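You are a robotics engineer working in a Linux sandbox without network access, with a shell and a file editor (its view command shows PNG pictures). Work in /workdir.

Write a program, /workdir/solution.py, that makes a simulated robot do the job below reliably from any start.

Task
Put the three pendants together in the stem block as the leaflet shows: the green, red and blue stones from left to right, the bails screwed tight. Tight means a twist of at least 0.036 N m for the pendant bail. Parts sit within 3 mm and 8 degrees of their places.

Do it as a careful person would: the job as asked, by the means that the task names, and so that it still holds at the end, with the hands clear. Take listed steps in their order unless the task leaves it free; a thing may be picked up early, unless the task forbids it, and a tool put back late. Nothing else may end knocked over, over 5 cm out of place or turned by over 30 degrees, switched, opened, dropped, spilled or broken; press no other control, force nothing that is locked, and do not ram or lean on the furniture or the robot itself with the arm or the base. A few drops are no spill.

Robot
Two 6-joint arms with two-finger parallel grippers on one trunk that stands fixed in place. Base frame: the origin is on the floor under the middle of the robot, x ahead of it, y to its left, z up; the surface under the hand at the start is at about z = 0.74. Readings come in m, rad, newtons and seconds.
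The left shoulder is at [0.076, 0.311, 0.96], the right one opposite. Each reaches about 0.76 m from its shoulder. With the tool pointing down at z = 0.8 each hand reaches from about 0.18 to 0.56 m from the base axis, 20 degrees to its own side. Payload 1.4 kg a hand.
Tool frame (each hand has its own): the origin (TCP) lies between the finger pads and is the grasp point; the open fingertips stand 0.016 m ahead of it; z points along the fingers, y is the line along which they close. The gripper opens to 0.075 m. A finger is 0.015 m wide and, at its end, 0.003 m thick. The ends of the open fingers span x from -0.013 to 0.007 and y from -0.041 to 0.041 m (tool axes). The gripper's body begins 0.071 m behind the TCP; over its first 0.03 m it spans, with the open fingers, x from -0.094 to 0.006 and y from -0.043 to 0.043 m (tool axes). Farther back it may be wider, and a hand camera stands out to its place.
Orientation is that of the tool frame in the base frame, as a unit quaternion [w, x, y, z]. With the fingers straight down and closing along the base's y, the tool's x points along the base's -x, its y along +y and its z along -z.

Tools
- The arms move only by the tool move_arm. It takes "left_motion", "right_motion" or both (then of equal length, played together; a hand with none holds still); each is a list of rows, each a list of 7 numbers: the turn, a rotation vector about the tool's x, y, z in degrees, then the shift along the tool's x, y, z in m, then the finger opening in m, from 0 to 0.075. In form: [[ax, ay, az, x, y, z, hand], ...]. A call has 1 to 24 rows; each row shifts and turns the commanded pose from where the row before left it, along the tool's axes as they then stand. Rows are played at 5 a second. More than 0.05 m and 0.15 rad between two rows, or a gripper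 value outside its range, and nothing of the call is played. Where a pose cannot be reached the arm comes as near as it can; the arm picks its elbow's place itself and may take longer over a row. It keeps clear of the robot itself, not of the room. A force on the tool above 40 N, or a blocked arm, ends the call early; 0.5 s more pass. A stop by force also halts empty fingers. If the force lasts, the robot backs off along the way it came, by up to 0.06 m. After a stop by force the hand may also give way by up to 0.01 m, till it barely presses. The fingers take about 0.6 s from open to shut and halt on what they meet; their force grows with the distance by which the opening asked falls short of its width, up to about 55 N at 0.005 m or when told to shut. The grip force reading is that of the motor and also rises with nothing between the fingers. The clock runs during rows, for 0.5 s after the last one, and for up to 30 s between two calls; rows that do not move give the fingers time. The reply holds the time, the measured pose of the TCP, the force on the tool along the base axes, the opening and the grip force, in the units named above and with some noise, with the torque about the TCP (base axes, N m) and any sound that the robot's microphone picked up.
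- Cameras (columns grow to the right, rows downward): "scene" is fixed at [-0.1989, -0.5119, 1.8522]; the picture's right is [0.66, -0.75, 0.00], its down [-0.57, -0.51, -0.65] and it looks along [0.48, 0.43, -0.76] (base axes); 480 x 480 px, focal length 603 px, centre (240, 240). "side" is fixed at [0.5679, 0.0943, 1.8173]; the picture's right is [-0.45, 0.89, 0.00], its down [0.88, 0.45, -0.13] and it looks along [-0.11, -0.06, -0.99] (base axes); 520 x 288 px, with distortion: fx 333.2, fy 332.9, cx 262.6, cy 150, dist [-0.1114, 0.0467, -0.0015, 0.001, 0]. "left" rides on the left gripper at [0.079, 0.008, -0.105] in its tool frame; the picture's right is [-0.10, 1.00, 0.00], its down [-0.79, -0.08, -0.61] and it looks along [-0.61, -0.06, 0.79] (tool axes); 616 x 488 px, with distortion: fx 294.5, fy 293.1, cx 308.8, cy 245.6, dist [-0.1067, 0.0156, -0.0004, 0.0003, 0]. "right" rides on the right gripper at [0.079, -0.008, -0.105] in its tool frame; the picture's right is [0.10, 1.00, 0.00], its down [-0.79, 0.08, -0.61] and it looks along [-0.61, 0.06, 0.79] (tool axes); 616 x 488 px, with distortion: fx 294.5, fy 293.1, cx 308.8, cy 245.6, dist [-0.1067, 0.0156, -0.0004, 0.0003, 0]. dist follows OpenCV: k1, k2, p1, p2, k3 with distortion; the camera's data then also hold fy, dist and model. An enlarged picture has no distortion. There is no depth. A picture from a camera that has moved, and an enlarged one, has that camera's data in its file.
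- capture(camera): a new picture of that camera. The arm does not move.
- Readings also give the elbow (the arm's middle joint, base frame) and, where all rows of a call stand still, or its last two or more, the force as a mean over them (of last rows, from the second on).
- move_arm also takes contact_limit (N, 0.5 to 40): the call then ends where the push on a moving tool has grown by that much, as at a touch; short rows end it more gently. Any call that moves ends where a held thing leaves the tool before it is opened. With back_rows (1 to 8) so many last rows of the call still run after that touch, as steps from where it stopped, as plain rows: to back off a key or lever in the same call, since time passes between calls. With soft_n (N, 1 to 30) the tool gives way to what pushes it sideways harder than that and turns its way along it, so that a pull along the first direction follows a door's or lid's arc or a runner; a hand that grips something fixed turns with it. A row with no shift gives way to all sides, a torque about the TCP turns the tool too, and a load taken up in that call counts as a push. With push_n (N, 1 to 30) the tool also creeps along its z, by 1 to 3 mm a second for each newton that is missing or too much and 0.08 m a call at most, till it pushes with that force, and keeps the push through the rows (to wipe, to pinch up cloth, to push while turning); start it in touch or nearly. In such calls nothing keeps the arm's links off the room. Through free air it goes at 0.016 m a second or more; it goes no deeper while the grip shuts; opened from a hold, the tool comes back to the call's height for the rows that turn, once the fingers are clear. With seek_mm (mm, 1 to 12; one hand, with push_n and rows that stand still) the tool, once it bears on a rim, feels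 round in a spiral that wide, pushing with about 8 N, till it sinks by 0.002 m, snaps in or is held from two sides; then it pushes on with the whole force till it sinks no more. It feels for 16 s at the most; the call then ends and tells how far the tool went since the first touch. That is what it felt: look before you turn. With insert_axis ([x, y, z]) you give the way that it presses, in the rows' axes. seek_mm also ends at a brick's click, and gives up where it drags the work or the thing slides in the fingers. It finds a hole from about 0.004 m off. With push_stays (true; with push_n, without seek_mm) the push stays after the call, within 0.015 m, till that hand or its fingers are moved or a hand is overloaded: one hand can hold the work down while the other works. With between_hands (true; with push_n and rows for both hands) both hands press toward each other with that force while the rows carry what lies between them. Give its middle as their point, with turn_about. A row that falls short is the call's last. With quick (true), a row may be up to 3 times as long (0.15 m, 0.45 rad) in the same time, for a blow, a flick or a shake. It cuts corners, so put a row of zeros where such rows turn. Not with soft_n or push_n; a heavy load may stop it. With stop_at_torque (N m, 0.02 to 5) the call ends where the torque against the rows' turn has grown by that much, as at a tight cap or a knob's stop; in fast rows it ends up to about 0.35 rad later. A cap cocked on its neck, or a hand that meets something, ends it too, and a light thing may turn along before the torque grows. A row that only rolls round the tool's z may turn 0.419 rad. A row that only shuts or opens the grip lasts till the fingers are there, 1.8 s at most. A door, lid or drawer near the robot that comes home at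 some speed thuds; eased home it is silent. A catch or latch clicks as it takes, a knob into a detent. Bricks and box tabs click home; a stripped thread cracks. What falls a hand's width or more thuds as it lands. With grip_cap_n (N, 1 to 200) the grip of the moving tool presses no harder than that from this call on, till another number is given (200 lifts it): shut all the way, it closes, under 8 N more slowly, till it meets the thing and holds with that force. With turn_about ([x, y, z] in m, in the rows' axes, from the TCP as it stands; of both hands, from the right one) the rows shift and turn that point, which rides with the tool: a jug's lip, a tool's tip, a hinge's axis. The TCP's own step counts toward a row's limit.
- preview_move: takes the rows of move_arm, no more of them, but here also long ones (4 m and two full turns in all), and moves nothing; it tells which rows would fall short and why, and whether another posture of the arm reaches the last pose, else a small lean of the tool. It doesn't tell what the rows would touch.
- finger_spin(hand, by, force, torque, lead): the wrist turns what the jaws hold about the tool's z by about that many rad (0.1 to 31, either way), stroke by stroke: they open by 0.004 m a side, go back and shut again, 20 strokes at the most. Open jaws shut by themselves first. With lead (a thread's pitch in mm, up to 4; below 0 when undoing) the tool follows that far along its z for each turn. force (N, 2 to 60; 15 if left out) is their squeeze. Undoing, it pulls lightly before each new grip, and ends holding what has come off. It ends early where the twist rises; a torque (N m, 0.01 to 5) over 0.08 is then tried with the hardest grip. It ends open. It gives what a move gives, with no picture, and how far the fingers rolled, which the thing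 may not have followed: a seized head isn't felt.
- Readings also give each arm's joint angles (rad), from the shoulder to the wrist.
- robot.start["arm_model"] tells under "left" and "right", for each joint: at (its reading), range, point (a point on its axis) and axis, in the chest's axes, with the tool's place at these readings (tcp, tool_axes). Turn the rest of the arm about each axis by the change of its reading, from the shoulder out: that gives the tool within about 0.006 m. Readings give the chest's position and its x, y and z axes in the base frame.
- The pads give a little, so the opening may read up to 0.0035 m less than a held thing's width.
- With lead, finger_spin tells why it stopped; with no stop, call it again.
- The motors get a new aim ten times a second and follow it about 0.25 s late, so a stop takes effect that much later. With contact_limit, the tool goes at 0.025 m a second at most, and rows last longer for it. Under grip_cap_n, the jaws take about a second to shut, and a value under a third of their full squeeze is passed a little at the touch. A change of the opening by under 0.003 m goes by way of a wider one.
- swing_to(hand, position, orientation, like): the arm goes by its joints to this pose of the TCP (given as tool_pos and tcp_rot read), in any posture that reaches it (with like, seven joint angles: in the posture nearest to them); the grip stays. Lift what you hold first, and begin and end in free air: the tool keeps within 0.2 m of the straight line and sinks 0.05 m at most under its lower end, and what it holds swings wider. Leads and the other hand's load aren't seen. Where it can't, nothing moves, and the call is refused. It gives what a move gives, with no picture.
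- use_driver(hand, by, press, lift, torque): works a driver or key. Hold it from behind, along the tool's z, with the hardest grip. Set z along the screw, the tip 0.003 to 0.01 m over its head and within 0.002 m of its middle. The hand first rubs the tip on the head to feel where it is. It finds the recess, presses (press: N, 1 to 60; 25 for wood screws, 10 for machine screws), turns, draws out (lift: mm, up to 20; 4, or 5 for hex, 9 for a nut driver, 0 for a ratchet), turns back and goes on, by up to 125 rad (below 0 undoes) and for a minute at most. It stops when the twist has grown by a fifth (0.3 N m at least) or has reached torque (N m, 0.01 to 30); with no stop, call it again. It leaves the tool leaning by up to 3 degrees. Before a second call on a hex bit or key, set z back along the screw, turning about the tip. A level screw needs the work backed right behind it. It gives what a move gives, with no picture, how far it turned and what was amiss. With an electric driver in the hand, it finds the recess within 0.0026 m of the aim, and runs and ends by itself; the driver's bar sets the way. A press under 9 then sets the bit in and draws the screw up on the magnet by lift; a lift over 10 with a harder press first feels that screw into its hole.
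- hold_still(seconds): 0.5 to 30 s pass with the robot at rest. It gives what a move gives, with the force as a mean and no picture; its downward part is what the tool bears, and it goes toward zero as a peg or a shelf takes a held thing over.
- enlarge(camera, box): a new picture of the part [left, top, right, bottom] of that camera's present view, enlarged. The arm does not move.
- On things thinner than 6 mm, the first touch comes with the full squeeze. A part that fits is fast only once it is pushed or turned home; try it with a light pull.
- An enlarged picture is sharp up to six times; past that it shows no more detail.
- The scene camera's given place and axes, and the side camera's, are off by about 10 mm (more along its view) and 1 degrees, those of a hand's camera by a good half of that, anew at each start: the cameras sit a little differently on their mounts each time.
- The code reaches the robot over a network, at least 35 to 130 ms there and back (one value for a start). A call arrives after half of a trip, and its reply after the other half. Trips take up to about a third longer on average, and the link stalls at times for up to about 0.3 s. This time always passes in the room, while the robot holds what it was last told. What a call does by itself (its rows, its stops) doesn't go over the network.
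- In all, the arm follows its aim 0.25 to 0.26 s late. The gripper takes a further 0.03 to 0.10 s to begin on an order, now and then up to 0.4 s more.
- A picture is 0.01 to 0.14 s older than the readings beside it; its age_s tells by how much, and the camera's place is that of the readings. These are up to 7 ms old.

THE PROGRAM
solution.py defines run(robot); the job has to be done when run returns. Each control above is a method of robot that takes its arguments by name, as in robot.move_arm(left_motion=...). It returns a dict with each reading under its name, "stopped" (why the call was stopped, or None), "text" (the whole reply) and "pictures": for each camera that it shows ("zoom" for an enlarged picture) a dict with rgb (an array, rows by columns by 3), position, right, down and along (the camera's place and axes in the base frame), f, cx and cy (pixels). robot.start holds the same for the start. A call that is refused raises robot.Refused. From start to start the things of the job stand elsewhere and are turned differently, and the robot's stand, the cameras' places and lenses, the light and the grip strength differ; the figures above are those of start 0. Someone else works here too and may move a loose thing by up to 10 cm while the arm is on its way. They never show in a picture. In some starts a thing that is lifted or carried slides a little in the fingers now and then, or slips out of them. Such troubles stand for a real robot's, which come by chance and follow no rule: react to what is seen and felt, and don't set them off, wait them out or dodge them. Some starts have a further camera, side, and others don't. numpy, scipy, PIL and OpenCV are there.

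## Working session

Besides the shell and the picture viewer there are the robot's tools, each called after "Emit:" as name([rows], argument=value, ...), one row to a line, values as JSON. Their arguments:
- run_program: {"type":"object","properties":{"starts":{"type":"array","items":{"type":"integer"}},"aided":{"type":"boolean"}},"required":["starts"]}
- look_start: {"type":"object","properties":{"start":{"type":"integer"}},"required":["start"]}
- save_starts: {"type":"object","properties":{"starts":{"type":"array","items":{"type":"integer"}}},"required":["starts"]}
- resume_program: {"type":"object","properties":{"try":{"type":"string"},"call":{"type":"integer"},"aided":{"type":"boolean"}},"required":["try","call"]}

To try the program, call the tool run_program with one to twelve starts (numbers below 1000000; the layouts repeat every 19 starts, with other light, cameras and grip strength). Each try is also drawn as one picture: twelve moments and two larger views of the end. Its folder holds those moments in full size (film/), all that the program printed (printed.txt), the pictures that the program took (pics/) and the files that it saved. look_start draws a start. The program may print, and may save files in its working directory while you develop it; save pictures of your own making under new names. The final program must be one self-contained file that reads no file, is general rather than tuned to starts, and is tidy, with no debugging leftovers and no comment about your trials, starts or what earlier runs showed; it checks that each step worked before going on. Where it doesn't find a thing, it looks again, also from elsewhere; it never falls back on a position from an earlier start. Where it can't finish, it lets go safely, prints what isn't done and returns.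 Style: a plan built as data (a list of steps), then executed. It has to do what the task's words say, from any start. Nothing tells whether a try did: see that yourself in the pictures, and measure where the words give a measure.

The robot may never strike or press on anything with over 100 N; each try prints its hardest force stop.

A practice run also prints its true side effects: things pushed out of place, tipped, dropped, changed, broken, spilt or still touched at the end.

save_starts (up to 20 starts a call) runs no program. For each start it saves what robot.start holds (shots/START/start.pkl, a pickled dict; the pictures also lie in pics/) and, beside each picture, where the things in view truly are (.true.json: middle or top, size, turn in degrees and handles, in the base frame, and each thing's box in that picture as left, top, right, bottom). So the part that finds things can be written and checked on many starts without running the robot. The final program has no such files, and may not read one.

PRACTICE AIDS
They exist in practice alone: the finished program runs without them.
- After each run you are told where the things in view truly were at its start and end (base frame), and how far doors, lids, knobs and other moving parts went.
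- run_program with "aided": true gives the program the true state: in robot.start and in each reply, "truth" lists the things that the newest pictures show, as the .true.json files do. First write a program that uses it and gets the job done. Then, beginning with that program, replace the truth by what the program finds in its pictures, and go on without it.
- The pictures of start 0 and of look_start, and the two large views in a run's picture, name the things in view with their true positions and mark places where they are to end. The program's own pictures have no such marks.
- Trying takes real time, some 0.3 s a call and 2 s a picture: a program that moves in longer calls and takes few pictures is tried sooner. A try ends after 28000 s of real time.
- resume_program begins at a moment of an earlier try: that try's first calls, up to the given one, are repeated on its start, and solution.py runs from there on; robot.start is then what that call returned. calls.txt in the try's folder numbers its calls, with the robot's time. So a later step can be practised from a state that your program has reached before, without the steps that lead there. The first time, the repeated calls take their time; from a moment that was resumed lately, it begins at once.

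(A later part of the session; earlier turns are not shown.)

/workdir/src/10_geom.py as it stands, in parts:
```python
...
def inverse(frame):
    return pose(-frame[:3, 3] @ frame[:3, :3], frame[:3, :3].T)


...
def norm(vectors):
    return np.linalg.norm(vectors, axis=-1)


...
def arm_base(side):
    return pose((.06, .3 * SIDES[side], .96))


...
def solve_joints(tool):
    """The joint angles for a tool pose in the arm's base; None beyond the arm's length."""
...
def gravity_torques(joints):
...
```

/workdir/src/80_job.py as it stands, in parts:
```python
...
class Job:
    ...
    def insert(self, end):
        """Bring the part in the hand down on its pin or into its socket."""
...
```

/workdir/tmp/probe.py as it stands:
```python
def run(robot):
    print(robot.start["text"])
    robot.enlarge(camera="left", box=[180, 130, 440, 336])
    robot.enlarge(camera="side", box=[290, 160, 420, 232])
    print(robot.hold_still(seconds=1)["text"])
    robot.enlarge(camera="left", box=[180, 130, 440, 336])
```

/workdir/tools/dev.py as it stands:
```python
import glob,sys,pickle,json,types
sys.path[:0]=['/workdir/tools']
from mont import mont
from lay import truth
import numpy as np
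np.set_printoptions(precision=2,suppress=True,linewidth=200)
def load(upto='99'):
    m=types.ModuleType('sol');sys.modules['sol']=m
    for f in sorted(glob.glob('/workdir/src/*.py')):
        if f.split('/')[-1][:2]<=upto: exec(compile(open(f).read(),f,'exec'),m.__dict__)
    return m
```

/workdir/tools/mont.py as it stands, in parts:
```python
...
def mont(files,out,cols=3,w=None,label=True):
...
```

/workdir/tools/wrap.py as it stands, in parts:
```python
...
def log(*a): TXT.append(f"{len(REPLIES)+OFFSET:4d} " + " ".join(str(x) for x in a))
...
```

```bash
cd /workdir && ls runs/041_start259/pics && python - <<'E'
import sys,glob;sys.path.insert(0,'tools')
from dev import mont
import numpy as np,cv2,json
from PIL import Image
ims=[]
fs=[f'runs/040_start259/pics/{n}_zoom.png' for n in (188,224)]+sorted(glob.glob('runs/041_start259/pics/*zoom.png'))[:1]
for f in fs:
    im=np.array(Image.open(f).convert('RGB'));ims.append(im)
    j=json.load(open(f[:-3]+'json'));print(f,{k:(np.round(v,4).tolist() if not isinstance(v,str) else v) for k,v in j.items()})
mont(ims,'tmp/m.png',3,500)
E
cat src/70_plan.py; grep -n "STEM" src/20_shapes.py
```

```text
228_zoom.json
228_zoom.png
229_zoom.json
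229_zoom.png
231_zoom.json
231_zoom.png
runs/040_start259/pics/188_zoom.png {'position': [0.6116, 0.4744, 0.9058], 'right': [0.9753, -0.2182, -0.0333], 'down': [-0.204, -0.9489, 0.2406], 'along': [-0.0841, -0.2279, -0.97], 'f': 809.5, 'cx': 321.9, 'cy': 236.8, 'age_s': 0.04}
runs/040_start259/pics/224_zoom.png {'position': [0.6114, 0.4272, 0.8997], 'right': [0.975, -0.2197, -0.032], 'down': [-0.1869, -0.8899, 0.4163], 'along': [-0.1199, -0.3999, -0.9087], 'f': 744.6, 'cx': 330.4, 'cy': 242.5, 'age_s': 0.047}
runs/041_start259/pics/228_zoom.png {'position': [0.6137, 0.4276, 0.9104], 'right': [0.9756, -0.218, -0.0237], 'down': [-0.1891, -0.8911, 0.4124], 'along': [-0.1109, -0.3979, -0.9107], 'f': 669.4, 'cx': 305.1, 'cy': 274.1, 'age_s': 0.046}


# ---------------------------------------------------------------- choosing grasps and ways

HOVER = 40 * MM
BENCH = level_pose(.3, 0, TABLE, -90 * DEG)
TRUNK_FRONT, NEAR_EDGE, LEAFLET_FOOT = .155, .175, .665
SPOTS = [(.345, y) for y in (.27, .21, .33, .39)]
TILTS = range(-35, 50, 5)
DETOUR = 15  # the cost of setting a part down on its way


@dataclass(eq=False)
class Grasp:
    arm: Arm
    tool: np.ndarray  # the tool's pose, from the place that it pinches
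    opening: float


def pinching(place, axes):
    """The tool pose that has a place between its fingertips."""
    return pose(place - axes @ (PINCH - 4 * MM * axes[2, 0] * X), axes)


def strain(arm, tool):
    """How awkward a pose is for an arm; infinite if it cannot come down on it."""
    joints = arm.joints_for(tool, .06)
    if joints is None or arm.joints_for(raised(tool, HOVER), .02) is None:
        return np.inf
    if carry(arm_base(arm.side) @ chain(joints)[0], HAND_BULK[arm.side])[..., 0].min() < TRUNK_FRONT:
        return np.inf
    tilt = np.arccos(-tool[2, 2].clip(-1, 1))
    return (tilt / .45) ** 2 + (joints[4] / .7) ** 2 + (joints[5] / 1.4) ** 2 + 12 * max(0, -.2 - joints[2]) ** 2


def crowding(clearance, arm, tool, opening):
    """How cramped the hand is at a pose; infinite if it touches something."""
    free = clearance(carry(raised(tool, 4 * MM), hand_points(arm.side, opening)))
    sight = np.linspace(PINCH, camera_mount(arm.side)[:3, 3], 40)[6:]
    return np.inf if free < -1 * MM else max(0, 4.5 - free / MM) ** 2.5 + 2 * (clearance(carry(tool, sight)) < 0)


def headings_for(kind, frame):
    """The directions along which the fingers may lie on a part, each with a cost."""
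    axis = frame[:3, 2]
    if kind in (STEM, BAIL) and abs(axis[2]) < .7:
        return [(np.arctan2(axis[1], axis[0]) + (flip + skew) * DEG, abs(skew) / 3) for flip in (0, 180) for skew in (0, -12, 12, -24, 24)]
    return [(yaw_of(frame) + turn * DEG, 0) for turn in range(0, 360, 90 if kind is STEM else 15)]


def right_way_up(kind, held):
    """A part's pose in the hand; a stone is taken to have its top towards the wrist."""
    return held @ pose(axes=DOWN) if kind is STONE and held[2, 2] > 0 else held


def best_grasp(scene, arms, name, kind, ending, failed):
    """The cheapest grasp of a part, given the cost of ending up with each way of holding it, and the grasps that have failed."""
    frame, clearance = scene.frame(name), scene.room(name)
    place = carry(frame, kind.grip * Z)
    rise = np.clip(scene.floor(place) + 4.2 * MM - place[2], 0, 3 * MM) * (kind in DOMES)  # the fingertips only just touch down
    options = []
    for arm, (heading, cost), tilt in itertools.product(arms, headings_for(kind, frame), TILTS):
        tool = pinching(place + rise * Z, hand_axes(heading, tilt * DEG))
        cost += strain(arm, tool) + sum(20 for old in failed if old.arm is arm and norm(gap(old.tool, tool)[3:]) < 25 * DEG)
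        options += [(cost + 2 * abs(shift), arm, tool @ pose(shift * MM * X)) for shift in (0, 2.5, -2)]
    least, best = np.inf, None
    for cost, arm, tool in sorted(options, key=lambda option: option[0]):
        if cost >= least:
            break
        cost += ending(arm, inverse(tool) @ frame)
        for spare, extra in ((14, 0), (9, 1), (6, 3)):
            opening = kind.width + spare * MM
            if cost + extra < least and (total := cost + extra + crowding(clearance, arm, tool, opening)) < least:
                least, best = total, Grasp(arm, pose(-place) @ tool, opening)
    return best


def seating(clearance, kind, seat, slant):
    """An ending with the part on its seat, for a hand that holds it at no more than some slant."""
    lowest = (4 if kind is STEM else -5) * MM

    def ending(arm, held):
        held = right_way_up(kind, held)
        if held[2, 2] > -np.cos(slant * DEG) or abs(held[1, 2]) > .2:
            return np.inf, None
        tools = [seat @ level_pose(0, 0, kind.let_go, turn * DEG) @ inverse(held) for turn in range(0, 360, 90 if kind is STEM else 15)]
        costs = [strain(arm, tool) for tool in tools]
        costs = [cost + (crowding(clearance, arm, raised(tool, lowest), kind.width + 6 * MM) if cost < np.inf else 0)
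                 for cost, tool in zip(costs, tools)]
        oblique = 1 - (held[:3, 2] @ unit(camera_mount(arm.side)[:3, 3] - PINCH)) ** 2
        return min(costs) + (10 if kind is STEM else 10 + 14 * oblique) * oblique, tools[np.argmin(costs)]
    return ending


def staging(scene, name, kind):
    """An ending with the part on a free spot near the arm: upright, or else lying so that the next grasp can right it."""
    clearance = scene.room(name)
    ways = [(tilt, 0) for tilt in TILTS] + [(-60, .045)] * (kind in DOMES)  # a dome can be tipped over its rim

    @functools.cache
    def choices(arm):
        spots = [np.array([x, SIDES[arm.side] * y, TABLE + 6 * MM]) for x, y in SPOTS]
        spot = max(spots, key=lambda spot: min(.07, *(norm(scene.points(other) - spot).min() for other in scene.shapes if other != name)))
        tools = np.array([pinching(spot + height * Z, hand_axes(bearing(arm.side, spot) + turn * DEG, tilt * DEG))
                          for turn in range(-90, 91, 15) for tilt, height in ways])
        return tools, np.array([strain(arm, tool) + crowding(clearance, arm, tool, kind.width + 14 * MM) for tool in tools])

    def ending(arm, held):
        tools, costs = choices(arm)
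        axes = tools[:, :3, :3] @ right_way_up(kind, held)[:3, 2]
        tilts = np.arccos((np.abs(axes) if kind is STONE else axes)[:, 2].clip(-1, 1)) / DEG
        askew = np.abs(axes @ rot(bearing(arm.side, tools[0, :3, 3]) * Z)[:, 1:]).sum(1)
        costs = costs + np.where(tilts < kind.steady, 15 * tilts / kind.steady, 50 + 40 * askew)
        tool = tools[costs.argmin()]
        lowest = min(carry(tool @ held, np.concatenate(kind.shape.solids))[:, 2].min(), carry(tool, HAND_BULK[arm.side])[..., 2].min() - 6 * MM)
        return DETOUR + costs.min(), raised(tool, TABLE - lowest)
    return ending


def block_gaps(places, yaw, points):
    """How far the block stays from the nearest of some points, for each of its places."""
    offsets = (points[:, :2] - places[..., None, :2]) @ rot(yaw * Z)[:2, :2]
    return (np.abs(offsets) - BLOCK.solids[0].max(0)[:2]).max(-1).min(-1, initial=np.inf)


def drag_route(scene):
    """The block's poses on its cheapest way to the bench, round the boards and, if it can be, round the loose parts."""
    start = scene.frame("block")
    shifts = np.meshgrid(np.arange(-28, 10), np.arange(-20, 21), indexing="ij")
    places, yaws = start[:2, 3] + .012 * np.stack(shifts, -1), yaw_of(start) + np.arange(0, 360, 7.5) * DEG
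    fixed = np.concatenate([carry(scene.frame(f"{side} board"), edge_points(box(220, 200, 0, 0)[::2], .015)) for side in SIDES]
                           + [np.linspace((x, -.4, 0), (x, .4, 0), 60) for x in (NEAR_EDGE, LEAFLET_FOOT)])
    loose = np.concatenate([scene.points(name)[::20] for name in scene.shapes if name not in scene.slabs()])
    to_fixed, to_loose = (np.stack([block_gaps(places, yaw, points) for yaw in yaws], -1) for points in (fixed, loose))
    toll = 1 + 40 * np.clip(1 - to_fixed / .022, 0, None) ** 3 + 8 * np.clip(1.5 - to_loose / .02, 0, 1)
    astray = np.clip(np.abs(places - BENCH[:2, 3]) - (.012, .012), 0, None).sum(-1)[..., None] / .012
    askew = np.clip(np.abs(wrapped(yaws - yaw_of(BENCH))) / DEG - 8, 0, None) / 7.5
    moves = np.array([move for move in itertools.product((-1, 0, 1), repeat=3) if any(move)])
    toll[[0, -1]] = toll[:, [0, -1]] = np.inf
    cost, onward = 200 * (astray + askew) + 2 * toll, np.full(toll.shape, -1)
    for _, (number, move) in itertools.product(range(40), enumerate(moves)):
        through = np.roll(cost, -move, (0, 1, 2)) + norm(move) * toll
        onward[through < cost], cost = number, np.minimum(cost, through)
    route = [(28, 20, 0)]
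    while onward[route[-1]] >= 0:
        route.append(tuple((route[-1] + moves[onward[route[-1]]]) % toll.shape))
    return [level_pose(*places[i, j], TABLE, yaws[k]) for i, j, k in route]


def block_grasp(scene, arms, route):
    """The arm and the tool's pose on the block that take it farthest along a route, and how far."""
    clearance = scene.room("block")
    best = -np.inf, None
    for arm, along, flip, tilt in itertools.product(arms, range(-90, 91, 30), (0, np.pi), (0, 15, 30)):
        hold = pinching(np.array([along, 0, 9]) * MM, hand_axes(flip, tilt * DEG))
        costs = []
        for frame in route:
            cost = strain(arm, frame @ hold)
            if cost == np.inf or crowding(clearance, arm, frame @ hold, 56 * MM if costs else 70 * MM) == np.inf:
                break
            costs.append(cost)
        merit = len(costs) - np.mean(costs) - abs(along) / 25 if len(costs) > 1 else -np.inf
        if merit > best[0]:
            best = merit, (arm, hold, len(costs))
    if best[1] is None:
        raise Trouble("no hand can get hold of the block")
    return best[1]
64:STEM = Kind(Shape([np.r_[box(9, 9, -25, -25), box(12, 12, -23.5, -.8), box(10.4, 10.4, .5, .5)],
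```

View /workdir/tmp/m.png

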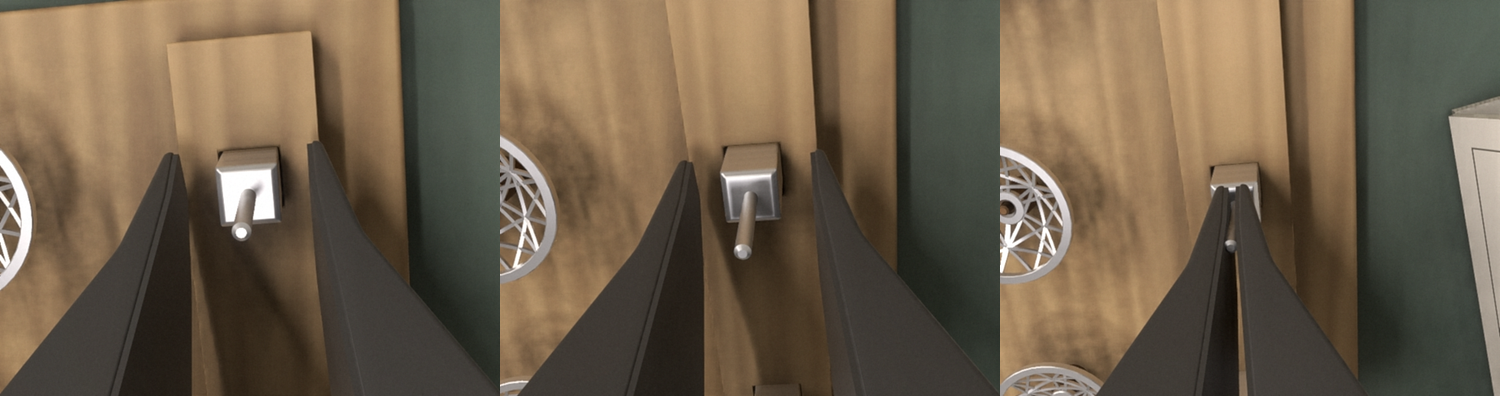

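```bash
cd /workdir && cat src/20_shapes.py src/50_scene.py
```

```text
# ---------------------------------------------------------------- shapes (written in mm)

def box(length, width, bottom, top, x=0.0, y=0.0):
    corners = itertools.product((x - length / 2, x + length / 2), (y - width / 2, y + width / 2), (bottom, top))
    return np.array(list(corners)) * MM


def lathe(*profile, sides=40):
    """The points of a solid of revolution about z, from (radius, height) pairs."""
    angles = np.arange(sides) * 2 * np.pi / sides
    return np.array([(r * np.cos(a), r * np.sin(a), z) for r, z in profile for a in angles]) * MM


def arc(radius, angle, count, centre=0.0):
    return [(centre + radius * np.cos(a), radius * np.sin(a)) for a in np.linspace(-angle, angle, count) * DEG]


@dataclass(frozen=True, eq=False)
class Shape:
    solids: list            # convex pieces that make up the silhouette
    upper_marks: list = ()  # flat figures seen from +z
    lower_marks: list = ()  # flat figures seen from -z
    cue: tuple = None       # how the inside differs from the outside, in tones; None for any way
    fixtures: list = ()     # further pieces that are only in the hand's way


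@dataclass(frozen=True, eq=False)
class Kind:
    """A kind of part. Its frame is at its middle, with z as it points up in the pendant."""
    shape: Shape
    width: float    # across the grip
    grip: float     # where it is held, above its middle
    mouth: float    # where it first meets the pin or socket, above its middle
    seat: float     # where its middle ends up, above the table
    let_go: float   # from how far above its seat it may slide home by itself
    squeeze: float  # the grip force
    rests: tuple    # the ways in which it can lie about: (height of its middle, turn about y, turn about its own z)
    steady: float   # from how many degrees of tilt it rights itself
    area: tuple     # the least and the most that it covers in a picture
    slant: int = 41  # at how many degrees to the fingers it can still be seated


def board(*fixtures):
    return Shape([box(220, 200, 0, 9)], [box(220, 200, 9, 9)], cue=(0, 1, -.5), fixtures=fixtures)


def dome(up):
    """A pierced dome with its hub up (1) or down (-1)."""
    outside = [lathe((r, up * z)) for r, z in ((20.4, -2.8), (18.2, -2.8), (4.7, 4.4))]
    inside = [lathe((r, up * z)) for r, z in ((20.4, -4.5), (18.2, -4.5), (4.8, 2.6))]
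    profile = [(r, up * z) for r, z in ((20.4, -4.5), (20.4, -2.8), (14, 1), (10, 2.7), (4.7, 4.4))]
    return Shape([lathe(*profile)], *(outside, inside)[::up])


TABLE = 0.74
FLOORS = np.array([0, 9, 20.5, 39]) * MM  # the table, a board, the block, a dome on its stem
SLOTS = (-70, 0, 70)
BOARDS = {"left": board(box(200, 30, 9, 21, y=65), *[box(10, 10, 9, 25, x, y) for x in SLOTS for y in (0, -65)]),
          "right": board(*[box(10, 10, 9, 33, x, 40) for x in SLOTS], *[box(14, 14, 9, 20, x, -45) for x in SLOTS])}
BLOCK = Shape([box(219.7, 53.7, 0, 19.9)], [box(219.7, 53.7, 19.9, 19.9)] + [box(13, 13, 19.9, 19.9, x) for x in SLOTS],
              cue=(-.2, 1, 1), fixtures=[box(86, 3, 0, 20.5, y=-27.5)])
BLOCK_TOP, PIN_TIP = 20 * MM, 59 * MM
STEM = Kind(Shape([np.r_[box(9, 9, -25, -25), box(12, 12, -23.5, -.8), box(10.4, 10.4, .5, .5)],
                   lathe((1.45, .5), (1.45, 24.2), (.8, 25))]),
            *np.array([12, -5, -25, 34, -1]) * MM, 40, ((25, 0, 0), (6, 90, 0)), 16, (40, 650))
LOWER_DOME = Kind(dome(-1), *np.array([40, 3.2, -4.5, 39, 2]) * MM, 15, ((4.5, 0, 0), (4.5, 180, 0)), 78, (300, 1600))
STONE = Kind(Shape([lathe(*arc(6.8, 65, 15))], [lathe((2, 5.4))], [lathe((2, -5.4))]),
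             *np.array([13, 0, -6.2, 43, 5]) * MM, 20, ((6.3, 0, 0),), 18, (60, 260))
UPPER_DOME = Kind(dome(1), *np.array([40, -2, 2.6, 48, 2.5]) * MM, 15, LOWER_DOME.rests, 78, LOWER_DOME.area)
DOMES = LOWER_DOME, UPPER_DOME
BAIL = Kind(Shape([lathe((5.8, -12), (6.4, -11.4), (6.4, -3.3), (3, .3)),
                   lathe(*arc(1.15, 90, 5, centre=5), sides=24)[:, [0, 2, 1]] + 6.1 * MM * Z],
                  [lathe((6.3, -3.3))], [lathe((5.8, -12)), lathe((2.7, -12))]),
            *np.array([12, -6, -12, 64.5, 1]) * MM, 20, ((12, 0, 0), (6.2, 90, 25), (6.2, 90, 90), (6.2, 90, 155)), 26, (70, 700), 28)

OPEN = 75 * MM
FINGER = [MM * np.array([(5.5, 0, 16), (-4.9, 0, 16), (5.5, 0, 2.2), (-17.3, 0, 2.3), (-1.5, 2.9, -49.5),
                         (-63.2, 2.95, -49.4), (5.9, 2, 16.7), (5.9, 3, 15.6), (6.1, 7.6, -11.3)]),
          MM * np.array([(6.1, 7.6, -11.3), (6.3, 23.4, -49.5), (4, 4.9, -49.5), (-50, 23.4, -49.5)])]
HEEL = MM * np.array([(-70, 0, -49.5), (-70, 24, -49.5), (-33, 0, -11.3), (-33, 7.6, -11.3)])
HAND_BODY = box(108, 136, -100, -50, x=-42)


def finger_solids(opening, pieces=FINGER):
    return [(piece + opening / 2 * Y) * (1, sign, 1) for sign in (1, -1) for piece in pieces]


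def camera_mount(side):
    along, right = unit(np.array([-.6091, -.0598 * SIDES[side], .7909])), np.array([-.0977 * SIDES[side], .9952, 0])
    right = unit(right - along * (right @ along))
    return pose((.0792, .0076 * SIDES[side], -.1047), np.c_[right, np.cross(along, right), along])


def edge_points(solid, spacing):
    """Points along all the lines between a solid's corners."""
    points = np.concatenate([np.linspace(a, b, 2 + int(norm(b - a) / spacing)) for a, b in itertools.combinations(solid, 2)])
    return np.r_[solid, points[np.unique(np.round(points / spacing), axis=0, return_index=True)[1]]]


HAND_BULK = {side: np.array([HAND_BODY - 20 * MM * Z, carry(camera_mount(side), box(48, 48, -28, 2))]) for side in SIDES}


@functools.cache
def hand_points(side, opening):
    return np.concatenate([edge_points(solid, 5 * MM) for solid in finger_solids(opening, [FINGER[0], np.r_[FINGER[1], HEEL]])]
                          + [edge_points(solid, 15 * MM) for solid in HAND_BULK[side]])

GRID_STEP = 2 * MM
GRID = np.stack(np.meshgrid(np.arange(.17, .8, GRID_STEP), np.arange(-.62, .62, GRID_STEP), indexing="ij"), -1)
WOOD_TINT, GREY_TINT = np.array([.7, -.47]), np.array([.2, .33])
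SLABS = {**{f"{side} board": (BOARDS[side], WOOD_TINT, GRID[..., 1] * sign > .05) for side, sign in SIDES.items()},
         "block": (BLOCK, GREY_TINT, True)}
STONE_TINTS = {"green": np.array([-1.3, -.45]), "red": np.array([2.2, -.25]), "blue": np.array([-.1, 1.7])}
FACETS = unit(np.array([way for way in itertools.product((-1, 0, 1), (-1, 0, 1), (0, 1)) if any(way)]))


def behind_box(eye, points, solid):
    """Whether the lines from the eye to the points run into a box."""
    ends = (np.array([solid.min(0), solid.max(0)])[:, None] - eye) / (points - eye + 1e-12)
    return np.maximum(ends.min(0).max(-1), 0) < np.minimum(ends.max(0).min(-1), 1.002)


class Scene(Belief):
    """The belief about the arms and the things, and how pictures bear on it."""

    def __init__(self):
        super().__init__()
        self.shapes, self.table_tints = {}, {}
        self.doubt_arms()

    def doubt_arms(self):
        """Give the arms' errors their full uncertainty, keeping the present estimates."""
        for side in SIDES:
            parent = None
            for link, value, deviations in (("base", arm_base(side), spread((14, 8, 4), (.4, 1, .1))),
                                            ("joints", JOINT_ERRORS, JOINT_SPREAD),
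                                            ("tool", np.eye(4), spread(.5, .15)),
                                            ("camera", camera_mount(side), spread(6, .45))):
                self.put((side, link), self.values.get((side, link), value), deviations, parent)
                parent = side, link

    def add(self, name, shape, frame, deviations, parent=None):
        self.shapes[name] = shape
        self.put(name, frame, deviations, parent)

    def hang(self, name, parent, deviations, frame=None):
        """Let a thing ride with another one from now on."""
        frame = self.frame(name) if frame is None else frame
        self.put(name, inverse(self.frame(parent)) @ frame, deviations, parent)

    def forget(self, name):
        """Take a thing out of the scene; its last pose is kept."""
        self.shapes.pop(name, None)
        self.hang(name, None, np.zeros(6))

    def slabs(self):
        return [name for name in self.shapes if name in SLABS]

    def points(self, name):
        return carry(self.frame(name), np.concatenate(self.shapes[name].solids))

    def floor(self, place):
        """The height of the surface under a place."""
        tops = [0] + [LOWER_DOME.seat for name, shape in self.shapes.items()
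                      if shape is STEM.shape and self.parents[name] == "block" and norm((place - self.frame(name)[:3, 3])[:2]) < 10 * MM]
        for name in self.slabs():
            spot = carry(inverse(self.frame(name)), place)[:2]
            for solid in (*self.shapes[name].solids, *self.shapes[name].fixtures):
                low, high = solid[:, :2].min(0), solid[:, :2].max(0)
                if ((low < spot) & (spot < high) & (high - low > .02)).all():
                    tops.append(solid[:, 2].max())
        return TABLE + max(tops)

    def room(self, *ignored):
        """A measure of how near some points come to the table and the things on it."""
        walls = []
        for name, shape in self.shapes.items():
            if name not in ignored:
                frame = self.frame(name)
                normals = FACETS @ rot(yaw_of(frame) * Z).T
                walls += [np.c_[normals, (carry(frame, solid) @ normals.T).max(0)] for solid in (*shape.solids, *shape.fixtures)]
        normals, offsets = np.split(np.array(walls), [3], -1)

        def clearance(points):
            low = points[points[:, 2] < TABLE + .1]
            return (normals @ low.T - offsets).max(1).min(initial=points[:, 2].min() - TABLE)
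        return clearance

    def camera(self, view):
        """Go to the moment of a view; gives the name of its camera."""
        self.read(view.side, view.reading)
        return view.side, "camera"

    def hider(self, view, others=(), own=None):
        """A test for points in the camera frame that lie behind the hand, the other things or a thing's own fixtures."""
        world = inverse(self.frame(self.camera(view)))
        tool = inverse(self.values[view.side, "camera"])
        hand = [Cone(carry(tool, solid)) for solid in finger_solids(view.reading.opening) + [HAND_BODY]]
        things, boxes = [], []
        for name in others:
            frame, shape = world @ self.frame(name), self.shapes[name]
            solids = shape.solids if name != own else ()
            if shape.fixtures:
                boxes += [(inverse(frame), solid) for solid in (*solids, *shape.fixtures)]
            elif view.shows(frame[:3, 3], -200):
                things += [Cone(carry(frame, solid)) for solid in solids]

        def hidden(points):
            covered = np.any([cone.covers(points, .004 + 2 / view.focal) for cone in hand], 0)
            for cone in things:
                covered |= cone.covers(points, 2 / view.focal) & (norm(points) > cone.distance)
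            for back, solid in boxes:
                covered |= behind_box(back[:3, 3], carry(back, points), solid)
            return covered
        return hidden

    def exposure(self, view, name):
        """The share of a thing that a view should show."""
        frame = self.relative(name, self.camera(view))[0]
        return view.exposure(self.shapes[name], frame, self.hider(view, self.shapes, name)) * view.shows(frame[:3, 3])

    def match(self, view, name):
        """Fit a thing in a view; None if too little of it shows."""
        return view.fit(self.shapes[name], *self.expect(name, self.camera(view)), self.hider(view, self.shapes, name))

    def see(self, view, name, play=None):
        """Fit a thing, which may have moved by some play, and take the result in. Gives its merit; zero if it is not there."""
        fit = self.match(view, name)
        for scale, enough in ((1, .8), (3, .6)):
            if play is not None and fit and fit.merit < enough:
                with self.supposing():
                    self.loosen(name, scale * play)
                    moved = self.match(view, name)
                if moved and moved.merit > max(.65, fit.merit + .15):
                    self.loosen(name, scale * play * moved.differs(fit))
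                    fit = moved
        if fit is None or fit.merit < .5:
            return 0
        self.absorb(name, self.camera(view), fit, 1 if name in SLABS else .1)
        return fit.merit

    def see_fingers(self, view):
        """Find how the camera sits on the hand from the fingers' outline."""
        names = (view.side, "tool"), self.camera(view)
        frame, covariance = self.expect(*names)
        fit = view.fit(Shape(finger_solids(view.reading.opening), cue=(-1, .5, .5)), frame, covariance,
                       lambda points: carry(inverse(frame), points)[:, 2] < -.035)
        if fit is None or fit.support < .65:
            return False
        self.absorb(*names, fit)
        return True

    def top_view(self, view, height):
        """A view's tones on the grid at some height, relative to the table's, and where it shows the grid."""
        eye = self.frame(self.camera(view))
        points = carry(inverse(eye), np.dstack([GRID, np.full(GRID.shape[:2], height)]))
        shown = view.shows(points) & (norm(points) < 2 * (eye[2, 3] - height))
        shown[shown] = ~self.hider(view)(points[shown])
        tones = view.sample(cv2.GaussianBlur(view.tones, None, 1), view.project(points))
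        seen = tones[shown]
        table = np.median(seen[seen[:, 1] < np.percentile(seen[:, 1], 15) + .15], 0)
        self.table_tints.setdefault(view.side, table[1:])
        return tones - table, shown

    def find_slab(self, views, name):
        """Enter a board or the block where the views show a rectangle of its size and tint."""
        shape, tint, allowed = SLABS[name]
        votes, counts = np.zeros((2, *GRID.shape[:2]), np.float32)
        for view in views:
            tones, shown = self.top_view(view, TABLE + .01)
            votes += shown * np.where((norm(tones[..., 1:] - tint) < .5 * norm(tint)) & (tones[..., 0] < .9), 1, -1)
            counts += shown
        best = -np.inf, None
        window = GRID[:161, :161] - GRID[80, 80]
        for yaw in (np.arange(-180, 0, 5) if shape is BLOCK else np.arange(-125, -54, 5)) * DEG:
            beyond = (np.abs(window @ rot(yaw * Z)[:2, :2]) - shape.solids[0].max(0)[:2]).max(-1)
            inner, outer = beyond < .001, (beyond > .006) & (beyond < .026)
            match = cv2.filter2D(votes / np.maximum(counts, 1), -1, inner / inner.sum() - .5 * outer / outer.sum(),
                                 borderType=cv2.BORDER_CONSTANT) * allowed
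            if match.max() > best[0]:
                best = match.max(), level_pose(*GRID.reshape(-1, 2)[match.argmax()], TABLE, yaw)
        reverse = name in self.shapes and self.frame(name)[:3, 0] @ best[1][:3, 0] < 0
        self.add(name, shape, best[1] @ level_pose(0, 0, 0, np.pi * reverse), spread((25, 25, 0), (0, 0, 8)))

    def confirm(self, views, name):
        """Whether some views show a board or the block about where it is thought to be; the clearest are taken in first."""
        def worth(view):
            fit = self.match(view, name)
            return fit.merit * view.shows(carry(fit.frame, self.shapes[name].solids[0])).mean() if fit else 0
        ranking = sorted(((worth(view), view) for view in views), key=lambda pair: -pair[0])
        return ranking[1][0] > .7 and sum(self.see(view, name) for _, view in ranking) > 3

    def blobs(self, view):
        """The stones and the unknown metal things in a view: (colour or "metal", place, area)."""
        eye = self.frame(self.camera(view))
        pixels = np.stack(np.meshgrid(*[np.arange(0, n, 2.0) for n in view.size]), -1)
        rays = view.rays(pixels)
        falls = -rays @ eye[2, :3]
        points = rays * ((eye[2, 3] - TABLE - .01) / np.maximum(falls, 1e-3))[..., None]
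        places = carry(eye, points)
        shown = (falls > .45 * norm(rays)) & ((places[..., :2] > GRID[0, 0]) & (places[..., :2] < GRID[-1, -1])).all(-1)
        tones = cv2.GaussianBlur(view.tones, None, max(.8, .6 * MM * view.focal / (eye[2, 3] - TABLE)))[::2, ::2]
        known = [name for name, shape in self.shapes.items() if shape not in BOARDS.values()]
        shown[shown] = ~self.hider(view)(points[shown])
        bare = shown.copy()
        bare[shown] = ~self.hider(view, known)(2 * points[shown])
        tints = tones[..., 1:] - self.table_tints[view.side]
        off_ground = tints - np.clip(tints @ WOOD_TINT / (WOOD_TINT @ WOOD_TINT), 0, 1.4)[..., None] * WOOD_TINT
        masks = {colour: (norm(tints - tint) < .6 * norm(tint)) | ((unit(tints) @ unit(tint) > .93) & (norm(tints) > norm(tint)))
                 for colour, tint in STONE_TINTS.items()}
        masks = {colour: mask & (norm(off_ground) > .45) for colour, mask in masks.items()}
        stones = cv2.dilate(np.any(list(masks.values()), 0).astype(np.uint8), np.ones((7, 7))) > 0
        masks["metal"] = (off_ground @ unit(GREY_TINT) > .17) & bare & ~stones
        areas = (2 * points[..., 2] / view.focal) ** 2 / norm(rays)
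        found = []
        for label, mask in masks.items():
            count, numbers = cv2.connectedComponents(cv2.dilate((mask & shown).astype(np.uint8), np.ones((3, 3))))
            for number in range(1, count):
                blob = (numbers == number) & mask & shown
                if 25 * MM ** 2 < areas[blob].sum() < 1600 * MM ** 2:
                    found.append((label, places[blob].mean(0), areas[blob].sum()))
        return found

    def resting_poses(self, view, kind, spot):
        """The poses in which a part may lie on the line of sight to a spot, each with its deviations."""
        eye = self.frame(self.camera(view))[:3, 3]
        level, lying, leaning = spread((4, 4, .5), (.5, .5, 12)), spread((4, 4, .5), 12), spread((4, 4, 3), 12)
        for floor, (height, tip, roll) in itertools.product(TABLE + FLOORS, kind.rests):
            middle = eye + (spot - eye) * (floor + height * MM - eye[2]) / (spot[2] - eye[2])
            if any(abs(self.floor(middle + 6 * MM * way) - floor) < 2 * MM for way in (X, -X, Y, -Y)):
                for yaw in range(0, 360, 30) if tip == 90 else range(0, 180, 30) if kind in (STEM, BAIL) else [0]:
                    yield (pose(middle, rot(yaw * DEG * Z) @ rot(tip * DEG * Y) @ rot(roll * DEG * Z)),
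                           leaning if kind in DOMES else lying if tip == 90 else level)

    def bore_axes(self, views, name):
        """Axes with z along a stone's bore, from the dark spot on it."""
        ring, place = lathe((1, 0), sides=12) / MM, self.frame(name)[:3, 3]
        probes = np.r_[1.2 * ring + 5.4 * Z, 3.3 * ring + 5.8 * Z] * MM
        turns = np.array([rot(np.array([x, y, 0]) * DEG) for x in range(-100, 101, 4) for y in range(-100, 101, 4) if np.hypot(x, y) < 102])
        darkness = np.zeros(len(turns))
        for view, end in itertools.product(views, (1, -1)):
            eye = self.frame(self.camera(view))
            points = carry(inverse(eye), place + end * probes @ turns.transpose(0, 2, 1))
            light = np.log(view.sample(cv2.GaussianBlur(view.rgb.max(-1), None, 1), view.project(points)) + 5)
            step = np.clip(np.percentile(light[:, 12:] - light[:, :12], 25, axis=1), -.1, .4)
            shown = ~self.hider(view, self.shapes, name)(points.mean(1))
            darkness += step * shown * np.clip(4 * end * turns[:, :, 2] @ unit(eye[:3, 3] - place) - 1, 0, 1)
        best = turns[darkness.argmax()]
        return best if best[2, 2] < np.cos(15 * DEG) else np.eye(3)

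    def hub_doubt(self, view, name):
        """How little a dome's hub looks like solid metal. Its rim alone does not tell which way up it lies."""
        up = 1 if self.shapes[name] is UPPER_DOME.shape else -1
        hub = carry(inverse(self.frame(self.camera(view))) @ raised(self.frame(name), .9 * MM), lathe((3.7, 3.5 * up)))
        tones = view.sample(cv2.GaussianBlur(view.tones, None, 1), view.project(hub)[None])[0]
        return np.clip(norm(tones.std(0)) - .2, 0, .3)

    def discover(self, views, name, kind, seeds):
        """Enter a part in the likeliest of some poses, if the views bear one of them out."""
        def enter(seed, views):
            self.add(name, kind.shape, *seed)
            merits = {view: self.see(view, name) for view in views if self.exposure(view, name) > .5}
            return np.mean([merit - (kind in DOMES and self.hub_doubt(view, name)) for view, merit in merits.items()] or 0)

        def merit(seed, views):
            with self.supposing():
                return enter(seed, views)
        seeds = sorted(seeds, key=lambda seed: -merit(seed, views[:1]))[:5]
        best, seed = max(((merit(seed, views), seed) for seed in seeds), key=lambda pair: pair[0], default=(0, None))
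        if best < .55:
            return False
        enter(seed, views)
        if kind is STONE:
            axes = self.bore_axes(views, name)
            enter((pose(self.frame(name)[:3, 3], axes), spread((1, 1, .5), .5 if axes[2, 2] == 1 else 5)), views)
        return True

    def plate_vote(self, view):
        """Positive if a view shows the block's plate at its front or a bare back; negative for the reverse."""
        block = self.expect("block", self.camera(view))[0]
        hidden, vote = self.hider(view, self.shapes.keys() - {"block"}), 0
        for sign in (1, -1):
            face = np.array([(x, -27.5 * sign, 10) for x in range(-30, 31, 5)]) * MM
            points = carry(block, face)
            points = points[view.shows(points) & ~hidden(points)]
            if len(points) > 5 and -sign * unit(inverse(block)[:3, 3] - face.mean(0))[1] > .25:
                vote += sign * (2 * np.mean(view.sample(view.tones, view.project(points)[None])[..., 2] < -.9) - 1)
        return vote
```

```bash
cd /workdir && cat > solution.py <<'E'
def show(tag, r):
    print(tag, r["t"], r["left_tool_pos"], r["left_force"], r["left_gripper_width"], r["left_grip_force"], r["left_joint angles"], r["stopped"] if "stopped" in r else "")
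def run(robot):
    show("start", robot.start)
    show("still", robot.hold_still(seconds=1))
    show("grip", robot.move_arm(left_motion=2*[[0,0,0,0,0,0,0]], grip_cap_n=40))
    show("still", robot.hold_still(seconds=1))
    robot.enlarge(camera="left", box=[180, 130, 440, 336])
E
```

```text
(no output)
```

Emit:
resume_program(try="040_start259", call=193)

```text
start 259: the program ran to its end; ended at 302 s after 4 calls; force stops 0; side effects: stem is still touched; picture: runs/042_start259/film.png
truly, at the start (base frame, m): stem block middle [0.502, 0.105, 0.75], turned 177.0 degrees; pendant stem middle [0.6, 0.447, 0.774], turned -95.0 degrees; pierced dome middle [0.535, 0.452, 0.765], turned -95.0 degrees; green stone bead middle [0.614, 0.184, 0.746], turned -118.0 degrees; pierced dome middle [0.582, -0.11, 0.767], turned -86.0 degrees; pendant stem middle [0.594, 0.377, 0.774], turned -95.0 degrees; pierced dome middle [0.529, 0.383, 0.765], turned -95.0 degrees; red stone bead middle [0.443, 0.403, 0.755], turned 92.0 degrees; pierced dome middle [0.586, -0.18, 0.767], turned -86.0 degrees; pendant stem middle [0.588, 0.307, 0.774], turned -95.0 degrees; pierced dome middle [0.523, 0.313, 0.765], turned -95.0 degrees; blue stone bead middle [0.459, 0.17, 0.746], turned 41.0 degrees; pierced dome middle [0.591, -0.249, 0.767], turned -86.0 degrees; pendant bail middle [0.412, -0.006, 0.752], turned -139.0 degrees; pendant bail middle [0.398, -0.108, 0.752], turned 167.0 degrees; pendant bail middle [0.415, -0.243, 0.752], turned 22.0 degrees
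truly, at the end (base frame, m): stem block middle [0.316, 0.008, 0.75], turned -94.0 degrees; pendant stem middle [0.321, 0.078, 0.774], turned -4.0 degrees; pierced dome middle [0.536, 0.452, 0.765], turned -95.0 degrees; pierced dome middle [0.582, -0.11, 0.767], turned -86.0 degrees; pendant stem middle [0.596, 0.377, 0.774], turned -95.0 degrees; pierced dome middle [0.53, 0.383, 0.765], turned -95.0 degrees; red stone bead middle [0.445, 0.403, 0.755], turned 92.0 degrees; pierced dome middle [0.586, -0.18, 0.767], turned -86.0 degrees; pendant stem middle [0.589, 0.307, 0.774], turned -95.0 degrees; pierced dome middle [0.524, 0.313, 0.765], turned -95.0 degrees; blue stone bead middle [0.459, 0.17, 0.746], turned 41.0 degrees; pierced dome middle [0.591, -0.249, 0.767], turned -86.0 degrees; pendant bail middle [0.412, -0.006, 0.752], turned -139.0 degrees; pendant bail middle [0.398, -0.108, 0.752], turned 167.0 degrees; pendant bail middle [0.415, -0.243, 0.752], turned 22.0 degrees; stone board middle [0.53, 0.383, 0.752], turned -95.0 degrees
start 296.9 [0.6019, 0.3742, 0.7912] [-0.1, 0.2, -0.4] 0.0257 0.1 [0.01, 1.311, 0.0, 0.545, 1.248, 1.799, -1.689] None
still 298.5 [0.6018, 0.375, 0.7909] [-3.4, -1.0, 1.0] 0.0257 0.0 [0.01, 1.311, 0.0, 0.545, 1.248, 1.799, -1.689] None
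grip 300.5 [0.598, 0.3762, 0.7907] [-0.3, 0.5, 1.6] 0.0018 32.3 [0.009, 1.304, 0.0, 0.56, 1.253, 1.803, -1.689] None
still 302.1 [0.598, 0.3762, 0.7907] [-1.2, 0.1, 1.3] 0.0018 32.7 [0.009, 1.304, 0.0, 0.56, 1.253, 1.803, -1.689] None
```

```bash
cd /workdir && cp solution.py tmp/probe.py && cp old/final_v9.py solution.py
```

```text
(no output)
```

```bash
cd /workdir && python - <<'E'
import json,numpy as np
from scipy.spatial.transform import Rotation as R
def cam(f):
    j=json.load(open(f));T=np.eye(4);T[:3,:3]=np.c_[j['right'],j['down'],j['along']];T[:3,3]=j['position'];return T
T=np.eye(4);T[:3,:3]=R.from_quat([0.744,0.658,0.086,-0.077]).as_matrix();T[:3,3]=[0.5988,0.3759,0.7906]
M=np.linalg.inv(cam('runs/041_start259/pics/228_zoom.json'))@T
import importlib.util,sys
sp=importlib.util.spec_from_file_location('s','old/final_v9.py');s=importlib.util.module_from_spec(sp);sys.modules['s']=s;sp.loader.exec_module(s)
for n in (169,171,175,183,188,192,219,221,224):
    t=cam(f'runs/040_start259/pics/{n}_zoom.json')@M
    print(n,t[:3,3].round(4),t[:3,2].round(3),s.solve_joints(s.inverse(s.arm_base('left'))@t).round(3))
print('after',s.solve_joints(s.inverse(s.arm_base('left'))@T).round(3))
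print(s.LOWEST,s.HIGHEST,s.gravity_torques(s.solve_joints(s.inverse(s.arm_base('left'))@T)))
E
sed -n 75,144p src/10_geom.py
```

```text
169 [0.6029 0.4448 0.8211] [ 0.048  0.395 -0.917] [ 0.073  1.28  -1.017 -0.347  0.401 -1.783]
171 [0.5982 0.4444 0.7849] [ 0.035  0.394 -0.918] [ 0.073  1.293 -0.9   -0.463  0.401 -1.788]
175 [0.6042 0.4445 0.7842] [ 0.038  0.396 -0.917] [ 0.072  1.348 -1.008 -0.413  0.404 -1.79 ]
183 [0.6026 0.4448 0.7813] [ 0.059  0.398 -0.915] [ 0.073  1.29  -0.875 -0.511  0.404 -1.79 ]
188 [0.6002 0.4451 0.7783] [ 0.057  0.398 -0.916] [ 0.074  1.279 -0.842 -0.531  0.403 -1.791]
192 [0.5987 0.446  0.8172] [ 0.051  0.398 -0.916] [ 0.076  1.23  -0.899 -0.419  0.404 -1.792]
219 [0.5934 0.3759 0.8152] [ 0.026  0.226 -0.974] [-0.008  1.24  -0.983 -0.283  0.228 -1.689]
221 [0.594  0.3757 0.7876] [ 0.018  0.226 -0.974] [-0.008  1.282 -0.957 -0.342  0.228 -1.689]
224 [0.5953 0.3752 0.7802] [ 0.018  0.225 -0.974] [-0.009  1.303 -0.968 -0.351  0.228 -1.689]
after [-0.008  1.313 -1.029 -0.309  0.23  -1.688]
[-2.    -1.536 -1.05  -3.107 -1.536 -2.06 ] [ 2.     2.06   1.48  -0.035  1.536  2.06 ] [ 0.00000000e+00  1.43782446e+01  5.67905049e+00  4.78353792e-02
 -1.60995864e-01 -2.72813998e-17]
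    return np.linalg.norm(vectors, axis=-1)


def unit(vectors):
    return vectors / np.maximum(norm(vectors), 1e-12)[..., None]


def cross_matrix(v):
    return np.array([[0, -v[2], v[1]], [v[2], 0, -v[0]], [-v[1], v[0], 0]])


# ---------------------------------------------------------------- arm kinematics

SIDES = {"left": 1, "right": -1}
DOWN = np.diag([-1.0, 1.0, -1.0])
AXES = np.array([Z, Y, Y, Y, X, Z])
LINKS = np.array([[.02, 0, 0], [0, 0, .264], [.245, 0, .06], [0, 0, -.074], [0, 0, 0], [-.044, 0, -.1663]])
LOWEST = np.array([-2.0, -1.536, -1.05, -3.107, -1.536, -2.06])  # the elbow is kept from stretching out
HIGHEST = np.array([2.0, 2.06, 1.48, -.035, 1.536, 2.06])
MASSES = [(1, 1.47, (0, 0, .13)), (2, .98, (.12, 0, .055)), (3, .47, (0, 0, -.055)),
          (4, .4, (0, 0, 0)), (5, .9, (0, 0, -.08))]


def arm_base(side):
    return pose((.06, .3 * SIDES[side], .96))


def chain(joints):
    """The tool's pose in the arm's base, and each joint's origin and axes."""
    place, axes, origins, turns = np.zeros(3), np.eye(3), [], []
    for axis, link, angle in zip(AXES, LINKS, joints):
        axes = axes @ rot(axis * angle)
        origins.append(place)
        turns.append(axes)
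        place = place + axes @ link
    return pose(place, axes @ DOWN), np.array(origins), np.array(turns)


def solve_joints(tool):
    """The joint angles for a tool pose in the arm's base; None beyond the arm's length."""
    hand = tool[:3, :3] @ DOWN
    wrist = tool[:3, 3] - hand @ LINKS[5]
    swing = np.arctan2(wrist[1], wrist[0])
    back = rot(-swing * Z)
    hand = back @ hand
    pitch = np.arctan2(hand[0, 2], hand[2, 2])
    out, _, up = back @ wrist - rot(pitch * Y) @ LINKS[3] - LINKS[0]
    span, upper, fore = np.hypot(out, up), LINKS[1, 2], np.hypot(LINKS[2, 0], LINKS[2, 2])
    if not .05 < span < upper + fore:
        return None
    shoulder = np.arctan2(out, up) - np.arccos((upper ** 2 + span ** 2 - fore ** 2) / (2 * upper * span))
    elbow = np.arccos((span ** 2 - upper ** 2 - fore ** 2) / (2 * upper * fore)) - np.arctan2(LINKS[2, 0], LINKS[2, 2])
    return np.array([swing, shoulder, elbow, pitch - shoulder - elbow,
                     -np.arcsin(np.clip(hand[1, 2], -1, 1)), np.arctan2(hand[1, 0], hand[1, 1])])


def gravity_torques(joints):
    _, origins, turns = chain(joints)
    axes = np.einsum("jab,jb->ja", turns, AXES)
    torques = np.zeros(6)
    for j, mass, centre in MASSES:
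        levers = origins[j] + turns[j] @ centre - origins[:j + 1]
        torques[:j + 1] += 9.81 * mass * (levers[:, 0] * axes[:j + 1, 1] - levers[:, 1] * axes[:j + 1, 0])
    return torques


def hand_axes(heading, tilt=0.0, lean=0.0, roll=0.0):
    """Tool axes: fingers down, then tilted towards the heading, leant sideways and rolled."""
    return rot(heading * Z) @ rot(-tilt * Y) @ rot(lean * X) @ rot(roll * Z) @ DOWN
```

```bash
cd /workdir && cat tools/build.py | head -60; cat tools/lg; ls runs | tail -90 | tr '\n' ' '; ls runs/033_start240; grep -n -m12 -i "grip\|open" runs/033_start240/printed.txt | cut -c1-200
```

```text
import glob,sys
a=dict(x.split('=',1) for x in sys.argv[1:] if '=' in x)
s=''.join(open(f).read() for f in sorted(glob.glob('/workdir/src/*.py')))
if 'final' not in sys.argv:
    s+=f"\n\nRESUME = {a.get('resume')!r}\nSTEPS = {a.get('steps')}\nCAP = {a.get('cap',3200)}\n"+open('/workdir/tools/wrap.py').read()
    if 'extra' in a: s+=open(a['extra']).read()
compile(s,'solution.py','exec');open('/workdir/solution.py','w').write(s);print(len(s.split('\n')),'lines')
#!/bin/bash
# lg RUN from to [grep -v pattern]
awk -v a=$2 -v b=$3 '$1+0>=a && $1+0<=b' /workdir/runs/$1/log.txt | grep -Ev "${4:-board:}" | sed -E 's/ lead \[[^]]*\]//; s/ +/ /g; s/\[ /[/g; s/ \]/]/g' | cut -c1-${W:-130}
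028_start107 028_start108 028_start109 028_start110 028_start111 028_start112 028_start113 028_start117 028_start118 028_start120 028_start121 029_start190 029_start192 029_start193 029_start194 029_start195 029_start196 029_start197 029_start200 029_start202 029_start203 029_start205 029_start207 030_start210 030_start211 030_start212 030_start213 030_start214 030_start215 030_start216 030_start217 030_start218 030_start219 030_start220 030_start221 031_start222 031_start223 031_start224 031_start225 031_start226 031_start227 031_start228 031_start229 031_start230 031_start231 031_start232 031_start233 032_start222 033_start234 033_start235 033_start236 033_start237 033_start238 033_start239 033_start240 033_start241 033_start242 033_start243 034_start234 035_start235 036_start239 037_start241 038_start244 038_start245 038_start246 038_start247 038_start248 038_start249 038_start250 038_start251 038_start252 038_start253 038_start254 038_start255 039_start229 040_start256 040_start257 040_start258 040_start259 040_start260 040_start261 040_start262 040_start263 040_start264 040_start265 040_start266 040_start267 041_start259 042_start259 flex calls.txt
film
film.png
log.pkl
log.txt
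pics
printed.txt
solution.py
state00_0.pkl
state01_73.pkl
state02_108.pkl
state03_165.pkl
state03_237.pkl
state04_372.pkl
state04_443.pkl
state04_525.pkl
state04_608.pkl
state05_723.pkl
state05_789.pkl
state06_823.pkl
```

```bash
cd /workdir && cmp solution.py old/final_v9.py && grep -n "log.pkl\|LOG\|def " tools/wrap.py | head -30; python - <<'E'
import pickle
L=pickle.load(open('runs/033_start240/log.pkl','rb'))
print(type(L),len(L))
for e in L[160:163]:
    print(type(e),[ (type(x), (list(x.keys()) if isinstance(x,dict) else str(x)[:40])) for x in (e if not isinstance(e,dict) else e.values())])
E
```

```text
7:def log(*a): TXT.append(f"{len(REPLIES)+OFFSET:4d} " + " ".join(str(x) for x in a))
8:def mm(v): return (np.asarray(v) * 1e3).round(1)
10:    def __init__(s, robot): s._r = robot; s.start = robot.start; s.Refused = robot.Refused
11:    def __getattr__(s, n):
12:        def call(**k):
23:def patch(cls, name, after=None, before=None):
25:    def g(*a, **k):
31:def tiltof(T): return round(np.arccos(np.clip(T[2, 2], -1, 1)) / DEG, 1)
33:def match(s, view, name):
43:def _glide(r, s, *goals, **k):
47:def _follow(r, s, *a, **k):
53:def _play(r, s, *a, **k):
57:def _held(r, s, *others, **k):
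62:def true_error(s):
76:def _put(r, s, name, v, dev, parent=None):
79:def _obs(r, s, arm, *names, **k):
88:def tinit(s, *a): log("TROUBLE", *a); _init(s, *a)
91:    def persistent_id(s, o):
98:def load_state(path, robot):
100:        def persistent_load(s, i):
104:def run(robot):
107:        def off(p):
109:            R = pickle.load(open(d + "/log.pkl", "rb"))[1][:n - base]
117:    def wrapped_step(k, title, step):
118:        def f(job, *a):
134:            open("log.txt", "w").write("\n".join(TXT) + "\n"); pickle.dump((robot.start, REPLIES), open("log.pkl", "wb"))
<class 'tuple'> 2
```

```bash
cd /workdir && sed -n 9,22p tools/wrap.py && cat > tmp/gw.py <<'E'
import pickle,glob,numpy as np,sys
from multiprocessing import Pool
def one(f):
    R=pickle.load(open(f,'rb'))[1];out=[]
    for i,e in enumerate(R[:-1]):
        n,k,r=e[:3]
        if n=='move_arm' and k.get('grip_cap_n',200)<200 and 'stop_at_torque' not in R[i+1][1] and isinstance(r,dict):
            side='left' if 'left_motion' in k else 'right'
            if k[side+'_motion'][0][6]>0 or not isinstance(R[i+1][2],dict):continue
            p=[np.array(R[j][2][side+'_tool_pos']) for j in (i-3,i-1,i) ]
            out.append((f.split('/')[1],i,k['grip_cap_n'],r[side+'_gripper_width']*1e3,R[i+1][2][side+'_gripper_width']*1e3,(p[1]-p[0])*1e3,(p[2]-p[1])*1e3,r[side+'_joint angles'][3]-np.pi/2))
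    return out
if __name__=='__main__':
    F=sorted(f for p in ('029','030','031','033') for f in glob.glob(f'runs/{p}_*/log.pkl'))
    O=sum(Pool(3).map(one,F),[]);pickle.dump(O,open('tmp/gw.pkl','wb'))
    print(len(F),len(O))
    for o in O:
        w={40:12,15:40,20:12.5}[o[2]]
        if abs(o[3]-w+.5)>1.8 or abs(o[4]-w+.5)>1.8 or np.linalg.norm(o[5])>2.5 or abs(o[6][2])>2.5: print(o[0],o[1],o[2],round(o[3],1),round(o[4],1),o[5].round(1),o[6].round(1),round(o[7],2))
E
timeout 400 python tmp/gw.py
```

```text
class Recorder:
    def __init__(s, robot): s._r = robot; s.start = robot.start; s.Refused = robot.Refused
    def __getattr__(s, n):
        def call(**k):
            try: r = getattr(s._r, n)(**k)
            except s.Refused as e: log("REFUSED", n, e); raise
            q = dict(r); q["pictures"] = {c: {a: b for a, b in p.items() if a != "rgb"} for c, p in r.get("pictures", {}).items()}
            REPLIES.append((n, k, q))
            t = r.get("text", "")
            if r.get("t", 0) > CAP: log("TROUBLE time cap"); raise SystemExit
            if n not in ("move_arm", "enlarge", "swing_to") or r.get("stopped") or "sound" in t.lower():
                log("!!", n, r.get("stopped"), " | ".join(l for l in t.split("\n") if not l.startswith(("left_", "right_", "chest"))))
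            return r
        return callmultiprocessing.pool.RemoteTraceback: 
"""
Traceback (most recent call last):
  File "/workdir/tmp/gw.py", line 10, in one
    p=[np.array(R[j][2][side+'_tool_pos']) for j in (i-3,i-1,i) ]
                ~~~~~~~^^^^^^^^^^^^^^^^^^
KeyError: 'left_tool_pos'
"""

The above exception was the direct cause of the following exception:

Traceback (most recent call last):
  File "/workdir/tmp/gw.py", line 15, in <module>
    O=sum(Pool(3).map(one,F),[]);pickle.dump(O,open('tmp/gw.pkl','wb'))
          ~~~~~~~~~~~^^^^^^^
KeyError: 'left_tool_pos'
```

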